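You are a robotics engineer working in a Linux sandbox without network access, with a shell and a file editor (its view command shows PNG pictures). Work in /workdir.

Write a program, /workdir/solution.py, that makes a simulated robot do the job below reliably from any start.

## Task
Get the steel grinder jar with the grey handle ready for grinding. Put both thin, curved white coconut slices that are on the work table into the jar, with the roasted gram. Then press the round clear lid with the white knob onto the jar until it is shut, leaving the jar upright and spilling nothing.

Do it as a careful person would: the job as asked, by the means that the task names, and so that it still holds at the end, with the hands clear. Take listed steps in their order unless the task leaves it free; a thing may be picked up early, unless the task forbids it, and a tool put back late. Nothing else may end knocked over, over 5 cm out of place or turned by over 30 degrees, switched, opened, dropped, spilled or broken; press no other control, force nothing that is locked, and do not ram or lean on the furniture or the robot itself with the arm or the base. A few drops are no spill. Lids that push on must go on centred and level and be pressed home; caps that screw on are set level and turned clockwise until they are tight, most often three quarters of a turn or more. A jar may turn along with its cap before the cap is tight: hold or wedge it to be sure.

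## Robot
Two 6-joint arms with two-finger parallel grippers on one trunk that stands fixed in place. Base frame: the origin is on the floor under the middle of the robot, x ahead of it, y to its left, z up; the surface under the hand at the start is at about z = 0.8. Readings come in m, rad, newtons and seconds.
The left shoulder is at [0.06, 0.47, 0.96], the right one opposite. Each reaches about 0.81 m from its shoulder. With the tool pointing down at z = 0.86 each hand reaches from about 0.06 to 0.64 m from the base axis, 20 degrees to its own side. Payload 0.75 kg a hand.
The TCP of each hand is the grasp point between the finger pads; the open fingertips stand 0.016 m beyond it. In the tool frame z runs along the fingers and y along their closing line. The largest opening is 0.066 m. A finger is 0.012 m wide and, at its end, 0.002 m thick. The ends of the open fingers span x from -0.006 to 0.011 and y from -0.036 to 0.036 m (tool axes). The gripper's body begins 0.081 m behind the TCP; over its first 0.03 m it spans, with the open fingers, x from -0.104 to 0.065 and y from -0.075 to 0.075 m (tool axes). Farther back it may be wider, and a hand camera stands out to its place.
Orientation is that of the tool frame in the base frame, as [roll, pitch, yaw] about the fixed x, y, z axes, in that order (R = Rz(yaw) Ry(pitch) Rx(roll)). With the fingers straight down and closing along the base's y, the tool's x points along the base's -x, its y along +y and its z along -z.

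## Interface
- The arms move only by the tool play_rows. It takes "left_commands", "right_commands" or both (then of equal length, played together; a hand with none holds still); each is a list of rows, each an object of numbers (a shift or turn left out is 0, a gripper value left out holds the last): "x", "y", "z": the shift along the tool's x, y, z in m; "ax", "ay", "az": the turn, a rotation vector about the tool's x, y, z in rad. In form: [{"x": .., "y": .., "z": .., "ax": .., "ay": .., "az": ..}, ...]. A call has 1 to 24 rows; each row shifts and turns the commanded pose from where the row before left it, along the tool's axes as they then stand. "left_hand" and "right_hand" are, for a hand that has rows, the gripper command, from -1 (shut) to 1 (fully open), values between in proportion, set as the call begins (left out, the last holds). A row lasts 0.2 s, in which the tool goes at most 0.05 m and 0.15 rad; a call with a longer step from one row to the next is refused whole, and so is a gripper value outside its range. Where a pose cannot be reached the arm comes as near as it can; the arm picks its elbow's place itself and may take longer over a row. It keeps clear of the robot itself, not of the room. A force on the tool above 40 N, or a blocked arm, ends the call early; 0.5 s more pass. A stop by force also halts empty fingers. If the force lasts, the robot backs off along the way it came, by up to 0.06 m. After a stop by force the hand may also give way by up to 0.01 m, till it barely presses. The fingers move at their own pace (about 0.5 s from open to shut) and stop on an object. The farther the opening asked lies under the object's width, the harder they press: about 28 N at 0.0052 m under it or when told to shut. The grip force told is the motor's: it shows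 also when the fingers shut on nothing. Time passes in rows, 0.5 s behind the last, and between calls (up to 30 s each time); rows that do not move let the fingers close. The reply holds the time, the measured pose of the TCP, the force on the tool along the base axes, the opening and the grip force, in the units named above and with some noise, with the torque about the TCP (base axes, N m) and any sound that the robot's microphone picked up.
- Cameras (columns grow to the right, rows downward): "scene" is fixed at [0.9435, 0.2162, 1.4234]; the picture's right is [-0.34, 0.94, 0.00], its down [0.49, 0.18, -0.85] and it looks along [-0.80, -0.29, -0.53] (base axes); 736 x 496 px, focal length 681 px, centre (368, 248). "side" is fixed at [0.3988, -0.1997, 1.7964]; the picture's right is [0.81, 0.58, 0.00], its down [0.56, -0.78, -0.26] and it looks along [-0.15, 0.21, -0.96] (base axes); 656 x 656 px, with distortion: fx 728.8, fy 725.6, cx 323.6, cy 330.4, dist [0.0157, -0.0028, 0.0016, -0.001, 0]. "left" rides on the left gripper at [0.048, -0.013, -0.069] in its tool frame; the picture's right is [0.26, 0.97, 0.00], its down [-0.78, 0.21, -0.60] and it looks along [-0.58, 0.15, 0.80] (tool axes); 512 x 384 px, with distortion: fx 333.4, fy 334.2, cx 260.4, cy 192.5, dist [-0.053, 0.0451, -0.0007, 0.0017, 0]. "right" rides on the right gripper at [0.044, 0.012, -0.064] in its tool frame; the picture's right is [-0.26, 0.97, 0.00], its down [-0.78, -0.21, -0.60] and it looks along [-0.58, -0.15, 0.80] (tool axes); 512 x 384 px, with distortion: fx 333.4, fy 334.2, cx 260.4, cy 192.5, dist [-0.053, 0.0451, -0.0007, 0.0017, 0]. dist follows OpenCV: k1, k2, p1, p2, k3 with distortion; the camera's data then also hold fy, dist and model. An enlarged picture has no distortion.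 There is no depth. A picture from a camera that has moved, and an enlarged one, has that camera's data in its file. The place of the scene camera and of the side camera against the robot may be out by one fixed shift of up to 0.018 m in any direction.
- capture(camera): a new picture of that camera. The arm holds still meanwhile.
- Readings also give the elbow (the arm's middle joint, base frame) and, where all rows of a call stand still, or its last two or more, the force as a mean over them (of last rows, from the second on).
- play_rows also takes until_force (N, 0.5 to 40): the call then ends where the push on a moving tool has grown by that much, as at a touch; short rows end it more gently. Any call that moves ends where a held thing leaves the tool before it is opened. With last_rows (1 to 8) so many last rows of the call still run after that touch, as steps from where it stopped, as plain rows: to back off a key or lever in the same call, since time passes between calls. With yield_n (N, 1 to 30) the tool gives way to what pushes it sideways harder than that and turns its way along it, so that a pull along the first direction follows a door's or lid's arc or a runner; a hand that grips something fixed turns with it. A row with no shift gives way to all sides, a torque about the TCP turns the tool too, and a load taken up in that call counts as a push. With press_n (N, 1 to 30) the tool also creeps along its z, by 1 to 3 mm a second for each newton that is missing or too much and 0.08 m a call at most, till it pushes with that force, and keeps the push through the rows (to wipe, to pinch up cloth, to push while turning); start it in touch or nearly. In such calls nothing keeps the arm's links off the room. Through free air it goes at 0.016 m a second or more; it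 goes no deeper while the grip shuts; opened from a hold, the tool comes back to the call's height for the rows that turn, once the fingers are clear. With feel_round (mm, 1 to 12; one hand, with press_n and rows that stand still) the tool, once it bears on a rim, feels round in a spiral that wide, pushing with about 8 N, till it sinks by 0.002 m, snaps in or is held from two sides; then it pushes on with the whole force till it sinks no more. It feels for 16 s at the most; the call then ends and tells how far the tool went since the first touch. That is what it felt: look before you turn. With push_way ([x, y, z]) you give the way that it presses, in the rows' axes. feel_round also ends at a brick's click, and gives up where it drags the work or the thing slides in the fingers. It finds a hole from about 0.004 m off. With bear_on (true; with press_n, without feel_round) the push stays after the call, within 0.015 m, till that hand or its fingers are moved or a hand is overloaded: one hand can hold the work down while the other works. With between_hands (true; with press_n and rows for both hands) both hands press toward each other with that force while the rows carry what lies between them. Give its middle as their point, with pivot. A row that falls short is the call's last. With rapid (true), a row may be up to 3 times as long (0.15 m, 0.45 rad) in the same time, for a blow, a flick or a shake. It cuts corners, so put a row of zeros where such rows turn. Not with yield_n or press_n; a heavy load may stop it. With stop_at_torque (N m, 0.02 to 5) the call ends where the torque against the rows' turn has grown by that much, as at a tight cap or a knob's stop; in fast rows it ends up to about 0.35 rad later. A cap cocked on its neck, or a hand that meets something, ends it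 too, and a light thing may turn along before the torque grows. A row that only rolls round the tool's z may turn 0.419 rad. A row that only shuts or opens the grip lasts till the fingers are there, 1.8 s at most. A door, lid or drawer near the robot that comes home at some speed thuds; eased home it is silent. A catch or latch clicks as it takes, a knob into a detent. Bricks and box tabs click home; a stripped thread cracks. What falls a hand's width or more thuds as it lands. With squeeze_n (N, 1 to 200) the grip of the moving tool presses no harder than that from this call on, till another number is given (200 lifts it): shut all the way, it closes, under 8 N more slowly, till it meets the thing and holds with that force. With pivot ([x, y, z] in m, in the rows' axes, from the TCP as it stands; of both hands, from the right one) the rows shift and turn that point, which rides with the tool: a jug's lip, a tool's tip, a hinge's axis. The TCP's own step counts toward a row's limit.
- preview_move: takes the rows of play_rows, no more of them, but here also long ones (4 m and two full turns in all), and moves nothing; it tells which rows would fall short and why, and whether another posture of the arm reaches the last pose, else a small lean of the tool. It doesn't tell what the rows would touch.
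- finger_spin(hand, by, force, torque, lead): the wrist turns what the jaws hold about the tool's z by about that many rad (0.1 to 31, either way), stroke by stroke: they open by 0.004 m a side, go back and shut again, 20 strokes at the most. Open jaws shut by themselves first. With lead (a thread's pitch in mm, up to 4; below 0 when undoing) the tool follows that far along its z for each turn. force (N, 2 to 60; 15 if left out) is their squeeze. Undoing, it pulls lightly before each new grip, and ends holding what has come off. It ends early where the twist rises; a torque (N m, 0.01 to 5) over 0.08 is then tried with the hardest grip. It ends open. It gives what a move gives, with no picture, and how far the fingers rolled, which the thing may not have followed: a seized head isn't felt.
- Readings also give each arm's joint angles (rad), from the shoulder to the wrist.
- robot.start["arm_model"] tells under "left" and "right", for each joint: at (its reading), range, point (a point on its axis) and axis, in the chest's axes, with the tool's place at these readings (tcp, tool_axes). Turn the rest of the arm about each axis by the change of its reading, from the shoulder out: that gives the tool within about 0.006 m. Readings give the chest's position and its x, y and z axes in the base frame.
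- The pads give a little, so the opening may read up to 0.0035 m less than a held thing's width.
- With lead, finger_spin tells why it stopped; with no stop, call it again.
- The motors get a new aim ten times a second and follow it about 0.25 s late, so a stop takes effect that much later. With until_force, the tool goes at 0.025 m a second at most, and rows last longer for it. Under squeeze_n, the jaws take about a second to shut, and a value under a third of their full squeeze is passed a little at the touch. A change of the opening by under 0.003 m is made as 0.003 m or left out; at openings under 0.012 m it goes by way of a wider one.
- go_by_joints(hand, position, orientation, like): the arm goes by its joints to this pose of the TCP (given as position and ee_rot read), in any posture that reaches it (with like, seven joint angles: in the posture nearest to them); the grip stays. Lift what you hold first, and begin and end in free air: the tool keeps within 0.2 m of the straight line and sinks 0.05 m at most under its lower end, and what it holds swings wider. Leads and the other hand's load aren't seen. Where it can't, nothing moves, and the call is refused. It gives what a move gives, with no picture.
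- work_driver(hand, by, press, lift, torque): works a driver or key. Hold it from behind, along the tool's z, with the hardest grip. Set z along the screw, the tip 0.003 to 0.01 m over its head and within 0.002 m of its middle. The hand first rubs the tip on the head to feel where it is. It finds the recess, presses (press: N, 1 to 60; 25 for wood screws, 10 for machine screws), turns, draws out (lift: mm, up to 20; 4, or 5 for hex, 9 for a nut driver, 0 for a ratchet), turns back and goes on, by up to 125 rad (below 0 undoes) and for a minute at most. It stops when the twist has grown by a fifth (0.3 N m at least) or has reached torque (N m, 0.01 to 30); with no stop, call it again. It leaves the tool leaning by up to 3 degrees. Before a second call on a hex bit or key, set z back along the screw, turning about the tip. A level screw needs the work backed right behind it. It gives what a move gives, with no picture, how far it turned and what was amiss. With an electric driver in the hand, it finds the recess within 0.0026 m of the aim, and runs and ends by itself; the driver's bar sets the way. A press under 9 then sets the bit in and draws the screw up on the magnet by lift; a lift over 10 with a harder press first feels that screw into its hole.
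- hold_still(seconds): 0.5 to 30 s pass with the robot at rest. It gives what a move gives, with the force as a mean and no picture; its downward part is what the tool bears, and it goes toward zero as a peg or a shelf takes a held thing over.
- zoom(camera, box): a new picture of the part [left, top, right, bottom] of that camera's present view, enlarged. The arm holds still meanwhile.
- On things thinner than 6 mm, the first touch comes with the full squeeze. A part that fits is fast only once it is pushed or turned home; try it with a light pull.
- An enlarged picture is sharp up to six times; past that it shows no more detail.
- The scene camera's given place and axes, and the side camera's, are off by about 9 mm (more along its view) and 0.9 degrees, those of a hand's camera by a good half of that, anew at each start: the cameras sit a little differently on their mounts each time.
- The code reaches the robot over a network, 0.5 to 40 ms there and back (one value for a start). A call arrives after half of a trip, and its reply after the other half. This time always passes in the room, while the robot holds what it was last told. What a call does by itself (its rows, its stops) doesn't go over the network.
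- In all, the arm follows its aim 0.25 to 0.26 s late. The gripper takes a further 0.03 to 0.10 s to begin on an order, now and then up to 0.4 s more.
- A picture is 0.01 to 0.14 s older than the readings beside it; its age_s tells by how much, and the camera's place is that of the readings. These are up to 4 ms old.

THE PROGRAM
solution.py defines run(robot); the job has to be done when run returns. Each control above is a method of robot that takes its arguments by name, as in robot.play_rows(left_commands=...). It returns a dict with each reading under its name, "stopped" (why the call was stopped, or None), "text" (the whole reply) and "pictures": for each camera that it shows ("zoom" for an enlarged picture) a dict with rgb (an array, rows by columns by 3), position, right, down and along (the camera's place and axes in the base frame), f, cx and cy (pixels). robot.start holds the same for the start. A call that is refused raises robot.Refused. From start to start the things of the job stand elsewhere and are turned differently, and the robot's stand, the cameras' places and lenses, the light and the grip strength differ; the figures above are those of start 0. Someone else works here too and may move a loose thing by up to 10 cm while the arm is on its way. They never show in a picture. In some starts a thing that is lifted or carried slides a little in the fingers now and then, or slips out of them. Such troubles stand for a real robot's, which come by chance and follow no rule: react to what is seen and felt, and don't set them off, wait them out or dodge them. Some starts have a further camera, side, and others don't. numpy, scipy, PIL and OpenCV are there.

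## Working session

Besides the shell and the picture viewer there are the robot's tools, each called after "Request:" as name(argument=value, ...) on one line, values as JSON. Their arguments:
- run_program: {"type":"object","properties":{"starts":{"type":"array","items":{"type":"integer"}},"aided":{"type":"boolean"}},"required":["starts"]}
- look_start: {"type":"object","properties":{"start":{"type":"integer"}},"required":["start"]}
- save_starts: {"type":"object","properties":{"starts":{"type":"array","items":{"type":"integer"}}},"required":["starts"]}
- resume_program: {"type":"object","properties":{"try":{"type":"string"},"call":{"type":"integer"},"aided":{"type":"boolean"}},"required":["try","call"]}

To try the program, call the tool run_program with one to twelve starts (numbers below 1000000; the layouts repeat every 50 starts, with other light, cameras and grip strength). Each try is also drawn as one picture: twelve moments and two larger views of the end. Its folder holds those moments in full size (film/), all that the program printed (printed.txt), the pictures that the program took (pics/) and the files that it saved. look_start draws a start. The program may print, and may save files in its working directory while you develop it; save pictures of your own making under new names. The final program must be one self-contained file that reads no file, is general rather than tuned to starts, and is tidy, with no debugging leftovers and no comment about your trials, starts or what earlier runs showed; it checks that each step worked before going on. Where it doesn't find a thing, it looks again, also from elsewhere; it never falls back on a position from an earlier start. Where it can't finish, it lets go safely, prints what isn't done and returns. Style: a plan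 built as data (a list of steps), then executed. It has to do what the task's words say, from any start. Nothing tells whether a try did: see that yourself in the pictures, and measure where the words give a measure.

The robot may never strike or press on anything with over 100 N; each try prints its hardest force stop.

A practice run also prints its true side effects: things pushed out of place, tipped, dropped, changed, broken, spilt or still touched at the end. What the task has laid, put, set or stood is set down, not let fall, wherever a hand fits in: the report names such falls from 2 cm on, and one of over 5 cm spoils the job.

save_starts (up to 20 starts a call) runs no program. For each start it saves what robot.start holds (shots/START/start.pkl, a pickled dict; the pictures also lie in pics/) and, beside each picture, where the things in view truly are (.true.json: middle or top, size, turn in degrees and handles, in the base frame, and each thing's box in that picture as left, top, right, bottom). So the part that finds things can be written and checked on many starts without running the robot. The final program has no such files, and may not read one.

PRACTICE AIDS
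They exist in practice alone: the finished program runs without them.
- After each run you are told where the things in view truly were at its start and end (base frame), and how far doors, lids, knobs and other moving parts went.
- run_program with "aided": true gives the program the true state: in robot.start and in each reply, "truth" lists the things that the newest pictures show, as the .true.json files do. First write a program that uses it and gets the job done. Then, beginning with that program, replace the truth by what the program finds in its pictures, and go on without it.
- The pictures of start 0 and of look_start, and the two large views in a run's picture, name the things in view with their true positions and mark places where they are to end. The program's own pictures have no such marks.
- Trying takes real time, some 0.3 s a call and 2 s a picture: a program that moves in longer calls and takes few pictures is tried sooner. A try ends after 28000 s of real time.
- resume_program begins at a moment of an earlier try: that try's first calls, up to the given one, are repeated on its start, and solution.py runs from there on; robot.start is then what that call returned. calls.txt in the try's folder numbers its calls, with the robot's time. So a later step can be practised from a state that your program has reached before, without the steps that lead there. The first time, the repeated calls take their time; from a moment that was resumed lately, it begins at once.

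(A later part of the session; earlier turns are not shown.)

```bash
cd /workdir; wc -l dev/src/*; ls runs | tail -20
```

```text
  111 dev/src/1_head.py
   79 dev/src/2_view.py
  244 dev/src/3_arm.py
  161 dev/src/4_calib.py
  288 dev/src/5_detect.py
  126 dev/src/6_plan.py
  503 dev/src/7_job.py
 1512 total
035_start8
035_start9
036_start10
036_start12
036_start16
036_start19
036_start20
036_start21
036_start24
036_start9
037_start14
037_start15
037_start17
037_start2
037_start22
037_start23
037_start25
037_start27
037_start29
037_start5
```

```bash
cd /workdir; cat dev/src/1_head.py dev/src/3_arm.py
```

```text
"""Puts two coconut slices into a grinder jar and presses the jar's lid shut.

The arms' readings are some millimetres and degrees off, so the program first calibrates both
arms against the grain of the table, as their hand cameras see it. Everything after that is
measured and planned in the table's frame. Poses are 4 x 4 matrices; units are m, rad and N.
"""
from dataclasses import dataclass, replace
from functools import lru_cache
from itertools import product

import cv2
import numpy as np
from scipy import ndimage
from scipy.optimize import least_squares
from scipy.spatial import cKDTree
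from scipy.spatial.transform import Rotation

TABLE = 0.8
WORK_AREA = (0.14, -0.48, 0.68, 0.48)       # least x, least y, greatest x, greatest y
UP = np.array([0.0, 0.0, 1.0])

# The hand, in its tool frame.
OPEN = 0.066
FINGERTIP = np.array([0.003, 0.0, 0.016])
FINGER_SECTIONS = (         # z, least x, greatest x, thickness
    (0.016, -0.002, 0.008, 0.002),
    (-0.015, -0.014, 0.013, 0.014),
    (-0.045, -0.026, 0.018, 0.032),
    (-0.065, -0.027, 0.020, 0.034))
HAND_PARTS = (              # least x, greatest x, greatest y, the z at which the part begins
    (-0.024, 0.024, 0.077, -0.076),
    (-0.033, 0.033, 0.077, -0.092),
    (0.020, 0.068, 0.032, -0.060),
    (-0.113, -0.030, 0.034, -0.092))
CAMERA = np.array([0.046, 0.0, -0.067])
WRIST = np.array([0.0, 0.0, -0.2])
WRIST_REACH = 0.585
FULL_SQUEEZE = 200
LIGHT_PUSH = 4.5        # keeps the fingertips on the table and still lets them slide
CRUISE = 1.19           # the wrist's height at which the hand passes over everything
OVER_THE_JAR = 0.95     # the height at which a load does
DEAD_BAND = np.array([0.003, 0.032, 0.008, 0.003, 0.009, 0.003])    # of each joint's friction


class Trouble(Exception):
    """A step did not work; the text says why."""


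# ---------------------------------------------------------------------------------- geometry

def frame(rotation=np.eye(3), position=(0.0, 0.0, 0.0)):
    pose = np.eye(4)
    pose[:3, :3], pose[:3, 3] = rotation, position
    return pose


def turn(vector):
    return cv2.Rodrigues(np.array(vector, float))[0]


def turn_of(rotation):
    return Rotation.from_matrix(rotation).as_rotvec()


def place(pose, points):
    return np.asarray(points) @ pose[:3, :3].T + pose[:3, 3]


def nudge(change, about):
    """The motion that turns by change[3:] about a point and shifts by change[:3]."""
    rotation = turn(change[3:])
    return frame(rotation, about - rotation @ about + change[:3])


def gap(pose, other):
    """The shift and the turn that lead from one pose to another."""
    return np.r_[other[:3, 3] - pose[:3, 3], turn_of(other[:3, :3] @ pose[:3, :3].T)]


def shifted(pose, shift):
    return frame(position=shift) @ pose


def direction(angle):
    return np.stack([np.cos(angle), np.sin(angle), np.zeros_like(angle)], -1)


def tilt_of(pose):
    return float(np.arccos(min(pose[2, 2], 1.0)))


def apart(point, other):
    """The distance between two points as seen from above."""
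    return float(np.hypot(point[0] - other[0], point[1] - other[1]))


def hand_pose(position, heading, pitch=0.0, roll=0.0, point=(0.0, 0.0, 0.0)):
    """The tool pose with its `point` at `position`, the fingers down and the camera facing `heading`.

    A positive pitch swings the fingers toward the heading, about their closing line; a roll
    swings them sideways.
    """
    rotation = turn(UP * heading) @ turn([roll, 0.0, 0.0]) @ turn([0.0, np.pi - pitch, 0.0])
    return frame(rotation, np.asarray(position) - rotation @ point)


def finger_corners(side, opening):
    return np.array([(x, side * (opening / 2 + y), z) for z, back, front, thickness in FINGER_SECTIONS
                     for x in (back, front) for y in (0.0, thickness)])


# -------------------------------------------------------------------------------------- arms

class Arm:
    """One arm: its model, the errors of its readings, and its moves in the table's frame."""

    # How far each error may be off: joint zeros, joint sag, the arm's foot, the camera's mount.
    ERROR_SPREAD = np.repeat([0.04, 0.03, 0.006, 0.008, 0.0005, 0.01], [6, 6, 3, 3, 3, 3])
    MOVING = [0, 1, 3, 4, 5, 6]

    def __init__(self, robot, name):
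        self.robot, self.name = robot, name
        model = robot.start["arm_model"][name]
        chest = frame(np.array(robot.start["chest axes"]).T, robot.start["chest position"])
        self.rest, self.limits, points, axes = (np.array(model[key])[self.MOVING]
                                                for key in ("at", "range", "point", "axis"))
        self.points, self.axes = place(chest, points), axes @ chest[:3, :3].T
        self.axes /= np.linalg.norm(self.axes, axis=1, keepdims=True)
        self.tool = chest @ frame(turn(turn_of(np.array(model["tool_axes"]).T)), model["tcp"])
        self.shoulder = self.points[1]
        self.side = np.sign(self.shoulder[1])
        self.errors = np.zeros(len(self.ERROR_SPREAD))
        self.touch_up = np.eye(4)       # what the newest picture adds to the model
        self.slack = np.zeros(6)        # where each joint stands in its dead band, from -1 to 1
        self.lead = np.zeros(6)         # of the command over the joints, when the hand was last free
        self.joints = self.rest
        self.load = None                # the thing in the fingers
        self.snapped = False            # whether a snap was heard since this was last cleared
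        self.note(robot.start)
        self.command = self.read_pose
        self.finder = View(robot.start["pictures"][name], OPEN)     # serves to aim enlarged pictures
        self.told_mount = self.mount = np.linalg.inv(self.read_pose) @ self.finder.pose

    def chain(self, joints):
        """The tool's pose as it would be read at these joint angles, and its Jacobian."""
        moved, axes, points = np.eye(4), [], []
        for axis, point, angle in zip(self.axes, self.points, joints - self.rest):
            axes.append(moved[:3, :3] @ axis)
            points.append(place(moved, point))
            moved = moved @ nudge(np.r_[0.0, 0.0, 0.0, axis * angle], point)
        pose = moved @ self.tool
        return pose, np.c_[np.cross(axes, pose[:3, 3] - points), axes].T

    def modelled(self, joints, errors):
        """Where the tool truly is at these joint readings, given the arm's errors."""
        load = -self.chain(joints)[1][2]
        bent = self.chain(joints + errors[:6] + errors[6:12] * load)[0]
        return nudge(errors[12:18], self.shoulder) @ bent

    def camera_mount(self, errors):
        return nudge(errors[18:], FINGERTIP) @ self.mount

    def true_pose(self, joints):
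        return self.touch_up @ self.modelled(joints, self.errors)

    def solve(self, pose, pose_at, joints):
        """The joint angles near `joints` at which pose_at gives this pose."""
        for _ in range(40):
            miss = gap(pose_at(joints), pose)
            if np.abs(miss).max() < 1e-5:
                break
            step = np.linalg.lstsq(self.chain(joints)[1], miss, rcond=1e-3)[0]
            joints = joints + step * min(1.0, 0.5 / np.abs(step[:5]).max())
        return joints

    def read_joints(self, pose, near):
        return self.solve(pose, lambda joints: self.chain(joints)[0], near)

    def wrist(self, pose):
        """The wrist's place at this tool pose, from the shoulder."""
        return place(pose, WRIST) - self.shoulder

    def twist(self, pose):
        """Roughly the last joint's angle at this pose."""
        return np.angle((pose[1, 1] - 1j * pose[0, 1]) / (self.wrist(pose)[:2] @ [1, 1j]))

    def raised(self, pose, height):
        """The pose so much higher, and drawn toward the shoulder if it would be out of reach."""
        wrist = self.wrist(pose) + UP * height
        share = np.sqrt(max((WRIST_REACH - 0.002) ** 2 - wrist[2] ** 2, 0.0)) / np.linalg.norm(wrist[:2])
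        return shifted(pose, np.r_[wrist[:2] * min(share - 1, 0.0), height])

    def way_up(self, pose):
        """Poses that lead from this one up to cruising height."""
        climb = max(self.cruise - place(pose, WRIST)[2], 0)
        return [self.raised(pose, height) for height in np.linspace(0, climb, 7)]

    def joints_for(self, pose):
        """The joint readings that put the tool truly at this pose, or None if it is out of reach."""
        wrist = self.wrist(pose)
        if np.linalg.norm(wrist) > WRIST_REACH + 0.005 or np.linalg.norm(wrist[:2]) < 0.15:
            return None
        seed = np.array([np.arctan2(wrist[1], wrist[0]) * self.axes[0, 2], 0.2, 1.3, 0.0, 1.5, 0.0])
        joints = self.solve(pose, self.true_pose, seed)
        joints[5] = (joints[5] + np.pi) % (2 * np.pi) - np.pi
        within = (joints > self.limits[:, 0] + 0.1).all() and (joints < self.limits[:, 1] - 0.1).all()
        exact = np.abs(gap(self.true_pose(joints), pose)).max() < 1e-3
        return joints if within and exact and joints[4] > 0.3 else None

    @property
    def pose(self):
        return self.true_pose(self.joints)

    @property
    def cruise(self):
        """The wrist's height for going from place to place; a load is carried no higher than it has to be."""
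        return CRUISE if self.load is None else min(CRUISE, OVER_THE_JAR + self.load.points[:, 2].max() - WRIST[2])

    @property
    def aim(self):
        """The joint angles that are commanded."""
        return self.read_joints(self.command, self.joints)

    def note(self, reply):
        """Takes over the readings of a reply."""
        self.read_pose = frame(Rotation.from_euler("xyz", reply[self.name + "_ee_rot"]).as_matrix(),
                               reply[self.name + "_position"])
        self.joints = self.read_joints(self.read_pose, np.array(reply[self.name + "_joint angles"])[self.MOVING])
        self.opening = reply[self.name + "_gripper_width"]
        self.squeeze = reply[self.name + "_finger_force"]
        self.force = np.array(reply.get(self.name + "_mean force", reply[self.name + "_wrist_force"]))
        self.listen(reply)

    def listen(self, reply):
        self.snapped |= any("heard" in line and "snap" in line for line in reply["text"].splitlines())

    def play(self, poses, **options):
        """Leads the commanded pose through these poses, a row for each."""
        for first in range(0, len(poses), 24):
            rows = []
            for pose in poses[first:first + 24]:
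                step = gap(np.eye(4), np.linalg.inv(self.command) @ pose)
                rows.append(dict(zip(("x", "y", "z", "ax", "ay", "az"), step.tolist())))
                self.command = pose
            reply = self.robot.play_rows(**{self.name + "_commands": rows}, **options)
            self.note(reply)
            if reply["stopped"]:
                self.command, self.slack = self.read_pose, np.zeros(6)
                raise Trouble(f"the {self.name} arm was {reply['stopped']}")

    def drive(self, joints, pace):
        """Goes toward these joint readings with the wrist on a straight line, `pace` m a row at most.

        A joint that has to turn back is first led through its dead band.
        """
        before = self.joints
        way = joints - before
        take_up = np.where(np.abs(way) > 0.0008, np.sign(way) - self.slack, 0.0) * DEAD_BAND / 2
        start, end = self.command, self.chain(self.aim + way + take_up)[0]
        roll = (way + take_up)[5] * np.sign(self.axes[5] @ self.tool[:3, 2])
        swing = turn_of(end[:3, :3] @ turn(-UP * roll) @ start[:3, :3].T)
        wrists = place(start, WRIST), place(end, WRIST)
        angle = np.linalg.norm(swing) + abs(roll)
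        length = np.linalg.norm(wrists[1] - wrists[0]) + np.linalg.norm(swing) * abs(WRIST[2])
        count = int(1.6 * max(length / pace, angle / min(0.14, 5 * pace))) + 1
        poses = []
        for share in (1 - np.cos(np.pi * np.arange(1, count + 1) / count)) / 2:
            rotation = turn(swing * share) @ start[:3, :3] @ turn(UP * roll * share)
            poses.append(frame(rotation, wrists[0] + share * (wrists[1] - wrists[0]) - rotation @ WRIST))
        self.play(poses + [end])
        moved = self.joints - before
        self.slack = np.where(np.abs(moved) > 0.003, np.sign(moved),
                              np.clip(self.slack + 2 * (way + take_up - moved) / DEAD_BAND, -1, 1))

    def move(self, pose, pace=0.045, within=None):
        """Goes to a true pose; with `within`, corrects until it is that near."""
        joints = self.joints_for(pose)
        if joints is None:
            raise Trouble(f"the {self.name} arm cannot reach {pose[:3, 3].round(3)}")
        for _ in range(6):
            self.drive(joints, pace)
            miss = gap(self.pose, pose)
            if within is None or max(np.linalg.norm(miss[:3]), 0.1 * np.linalg.norm(miss[3:])) < within:
                break

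    def lower(self, pose, step=0.003):
        """Goes straight down toward a pose until it is there or blocked; tells how much is left."""
        stalls, free = 0, True
        while (left := self.pose[2, 3] - pose[2, 3]) > step / 4 and stalls < 3:
            if free:
                self.lead = self.aim - self.joints - self.slack * DEAD_BAND / 3
            way = min(left, max(step, left - 4 * step))
            self.move(shifted(pose, UP * (left - way)), 0.012)
            gone = left - (self.pose[2, 3] - pose[2, 3])
            stalls = stalls + 1 if gone < 0.0004 else 0
            free = free and gone > 0.8 * way
        return left

    def ease(self):
        """Takes off nearly all of the push that has built up in lowering."""
        self.play([self.chain(joints)[0] for joints in np.linspace(self.aim, self.joints + self.lead, 4)[1:]])
        self.slack = np.zeros(6)

    def touch_down(self, pose):
        """Lowers the hand toward a pose and leaves it resting lightly on what it meets; tells how much is left."""
        left = self.lower(pose)
        self.ease()
        deeper = 0.0
        for _ in range(6):
            self.play([shifted(self.command, -UP * deeper)] * 5)
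            if self.force[2] > LIGHT_PUSH - 1.5:
                break
            deeper = min((LIGHT_PUSH - self.force[2]) / 1100, 0.005)
        return left

    def rise(self):
        """Goes up to cruising height."""
        if place(self.pose, WRIST)[2] < self.cruise - 0.01:
            way = self.way_up(self.pose)
            self.move(way[2], 0.015)
            self.move(way[-1], 0.025)

    def travel(self, pose):
        """Goes at cruising height to the top of the way down to a pose."""
        self.rise()
        self.move(self.way_up(pose)[-1], 0.045 if self.load is None else 0.03)

    def park(self):
        pose = hand_pose([0.26, self.side * 0.5, 1.08], 0.0)
        if np.abs(gap(self.pose, pose)).max() > 0.05:
            self.travel(pose)

    def grip(self, opening, squeeze=FULL_SQUEEZE):
        self.play([self.command] * 5, squeeze_n=squeeze, **{self.name + "_hand": 2 * opening / OPEN - 1})

    def capture(self, points=None):
        """A picture from the hand's camera, placed by the arm's model; enlarged round `points`, if given."""
        if points is None:
            reply = self.robot.capture(camera=self.name)
        else:
            self.finder.pose = self.pose @ self.camera_mount(self.errors)
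            pixels, size = self.finder.pixels(points), np.array(self.finder.clear.shape[::-1])
            corners = np.r_[np.clip(pixels.min(0), 0, size - 80), np.clip(pixels.max(0), 80, size)]
            reply = self.robot.zoom(camera=self.name, box=corners.round().astype(int).tolist())
        self.listen(reply)
        view = View(reply["pictures"][self.name if points is None else "zoom"], self.opening)
        view.joints = self.read_joints(view.pose @ np.linalg.inv(self.told_mount), self.joints)
        self.locate(view)
        return view

    def locate(self, view):
        view.hand = self.modelled(view.joints, self.errors)
        view.pose = view.hand @ self.camera_mount(self.errors)
```

```bash
cd /workdir; cat dev/src/6_plan.py
```

```text
# ------------------------------------------------------------------------ choosing hand poses

PITCHES = np.radians([0, -10, 10, -20, 20, -30, 30])
HEADINGS = np.radians(np.arange(0, 360, 15))
NO_POINTS = np.zeros((0, 3))
SLICE_OPENING = 0.022
LID_OPENING = 0.055
KNOB = np.array([0.0, 0.0, 0.045])      # where the TCP grips the lid, from the lid's foot
ROOM = 0.006                            # the least that the hand keeps from the things


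@dataclass(frozen=True)
class Option:
    """A pose of the hand for some purpose; the more awkward, the more it costs."""
    cost: float
    pose: np.ndarray
    pitch: float = 0.0
    opening: float = OPEN


@dataclass(frozen=True)
class Load:
    """A thing in the fingers."""
    pitch: float
    foot: np.ndarray        # the point that it stands on, in the tool frame
    points: np.ndarray      # its outline, in the tool frame


@lru_cache
def hand_surface(opening):
    """Points all over the fingers, the camera and the gripper's body."""
    sections = [finger_corners(side, opening).reshape(-1, 4, 3) for side in (-1, 1)]
    fingers = [np.linspace(finger[:-1], finger[1:], 6).reshape(-1, 3) for finger in sections]
    parts = [box(np.linspace(back, front, 8), np.linspace(-half, half, round(half / 0.005)), (z, z - 0.015, z - 0.03))
             for back, front, half, z in HAND_PARTS]
    return np.vstack(fingers + parts)


def clearance(points, jar, lid=None):
    """The least distance from these points to the jar and the lid."""
    def over(sideways, upward):
        return np.hypot(np.maximum(sideways, 0), np.maximum(upward, 0)).min()

    x, y, z = place(np.linalg.inv(jar), points).T
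    radius = np.hypot(x, y)
    least = min(over(np.abs(radius - 0.056) - 0.004, z - JAR_TOP), over(radius - 0.066, z - 0.04),
                over(np.maximum(np.abs(x - 0.089) - 0.036, np.abs(y) - 0.016), z - 0.113))
    if lid is not None:
        x, y, z = place(np.linalg.inv(lid), points).T
        least = min(least, over(np.hypot(x, y) - 0.06, z - 0.02), over(np.hypot(x, y) - 0.016, z - 0.047))
    return least


def slice_grasps(arc):
    """Grasps across a slice. It is so thin that only upright fingers, their tips on the table, can lift it."""
    for way, flip, skew in product(np.linspace(-0.015, 0.015, 7), (0.0, np.pi), np.radians([0, -10, 10, -20, 20])):
        point, heading = arc.at(way)
        pose = hand_pose(point, heading + flip + skew, point=FINGERTIP)
        yield Option((130 * way) ** 2 + 6 * abs(skew), pose, 0.0, SLICE_OPENING)


def drag_grasps(arc):
    """Leaning grasps, across a slice or from end to end, by which it can be dragged."""
    middle, along = arc.at(0.0)
    chord = (arc.line[0] + arc.line[-1]) / 2
    for pitch, flip, skew in product(PITCHES, (0.0, np.pi), np.radians([0, -12, 12])):
        corner = FINGERTIP + [0.003 * np.sign(pitch), 0.0, 0.0]
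        lift, cost = UP * 0.002 * abs(np.sin(pitch)), 5 * abs(pitch) + 8 * abs(skew)
        yield Option(cost, hand_pose(middle + lift, along + flip + skew, pitch, point=corner), pitch, SLICE_OPENING)
        yield Option(cost + 1, hand_pose(chord + lift, along + np.pi / 2 + flip + skew, pitch, point=corner), pitch)


def slice_drops(jar, outline, taken):
    """Poses that hold a slice just over the gram, if possible beside the spindle and the `taken` spots."""
    taken = cKDTree(place(jar, np.vstack([taken, np.zeros(3)]))[:, :2])
    lowest = np.vstack([outline] + [finger_corners(side, SLICE_OPENING)[:4] for side in (-1, 1)])
    margins = np.where(np.arange(len(lowest)) < len(outline), 0.003, 0.007)
    for heading, ahead, aside in product(HEADINGS, (0.0, -0.008, 0.008), (0.0, -0.012, 0.012, -0.02, 0.02)):
        point = jar[:3, 3] + ahead * direction(heading) + aside * direction(heading + np.pi / 2)
        distances = taken.query(place(hand_pose(point, heading, point=FINGERTIP), outline)[:, :2])[0]
        overlap = np.mean(np.clip(1.5 - distances / 0.011, 0, 1))
        for pitch, roll in product(PITCHES, np.radians([0, 10, 18] if aside else [0]) * np.sign(aside)):
            pose = hand_pose(point, heading, pitch, roll, FINGERTIP)
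            x, y, z = (place(pose, lowest) - jar[:3, 3]).T
            height = np.max(np.where(np.hypot(x, y) < 0.012, SPINDLE, GRAM) - TABLE + margins - z)
            cost = 4 * abs(pitch) + 3 * abs(roll) + 6 * overlap
            yield Option(cost, shifted(pose, UP * height), pitch, SLICE_OPENING)


def knob_grasps(lid, pitches):
    """Grasps on the knob of a lid at this pose; leaning toward the camera spoils its view."""
    for heading, pitch in product(HEADINGS, pitches):
        pose = lid @ hand_pose(KNOB, heading, pitch, point=(0.002, 0.0, 0.0))
        yield Option(3 * abs(pitch) + 10 * max(pitch, 0), pose, pitch, LID_OPENING)


def viewpoints(target, distance, slant, pitch):
    """Poses from which the hand's camera sees a target at this distance and slant from above."""
    for heading in HEADINGS:
        eye = target + distance * (UP * np.cos(slant) - direction(heading) * np.sin(slant))
        yield Option(distance * 10 + slant * 5, hand_pose(eye, heading, pitch, point=CAMERA), pitch)


def cheapest(arm, options, jar, lid=None, load=NO_POINTS):
    """The cheapest option that an arm can come down to clear of jar and lid, or None."""
    twist, ranked = arm.twist(arm.pose), []
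    for option in options:
        stretch = np.linalg.norm(arm.wrist(option.pose) + UP * 0.02)
        if stretch < WRIST_REACH - 0.003 and abs(arm.twist(option.pose)) < 2.9:
            strain = 40 * max(stretch - 0.565, 0) + 0.2 * abs(arm.twist(option.pose) - twist)
            ranked.append(replace(option, cost=option.cost + strain))
    best = None
    for option in sorted(ranked, key=lambda option: option.cost):
        if best and option.cost >= best.cost:
            break
        body = np.vstack([hand_surface(option.opening), load])
        if clearance(place(option.pose, body), jar, lid) > ROOM:
            way = arm.way_up(option.pose)
            room = clearance(np.vstack([place(pose, body) for pose in way]), jar, lid)
            cost = option.cost + 400 * max(0.013 - room, 0)
            if room > ROOM and (not best or cost < best.cost):
                if arm.joints_for(way[0]) is not None and arm.joints_for(way[-1]) is not None:
                    best = replace(option, cost=cost)
    return best
```

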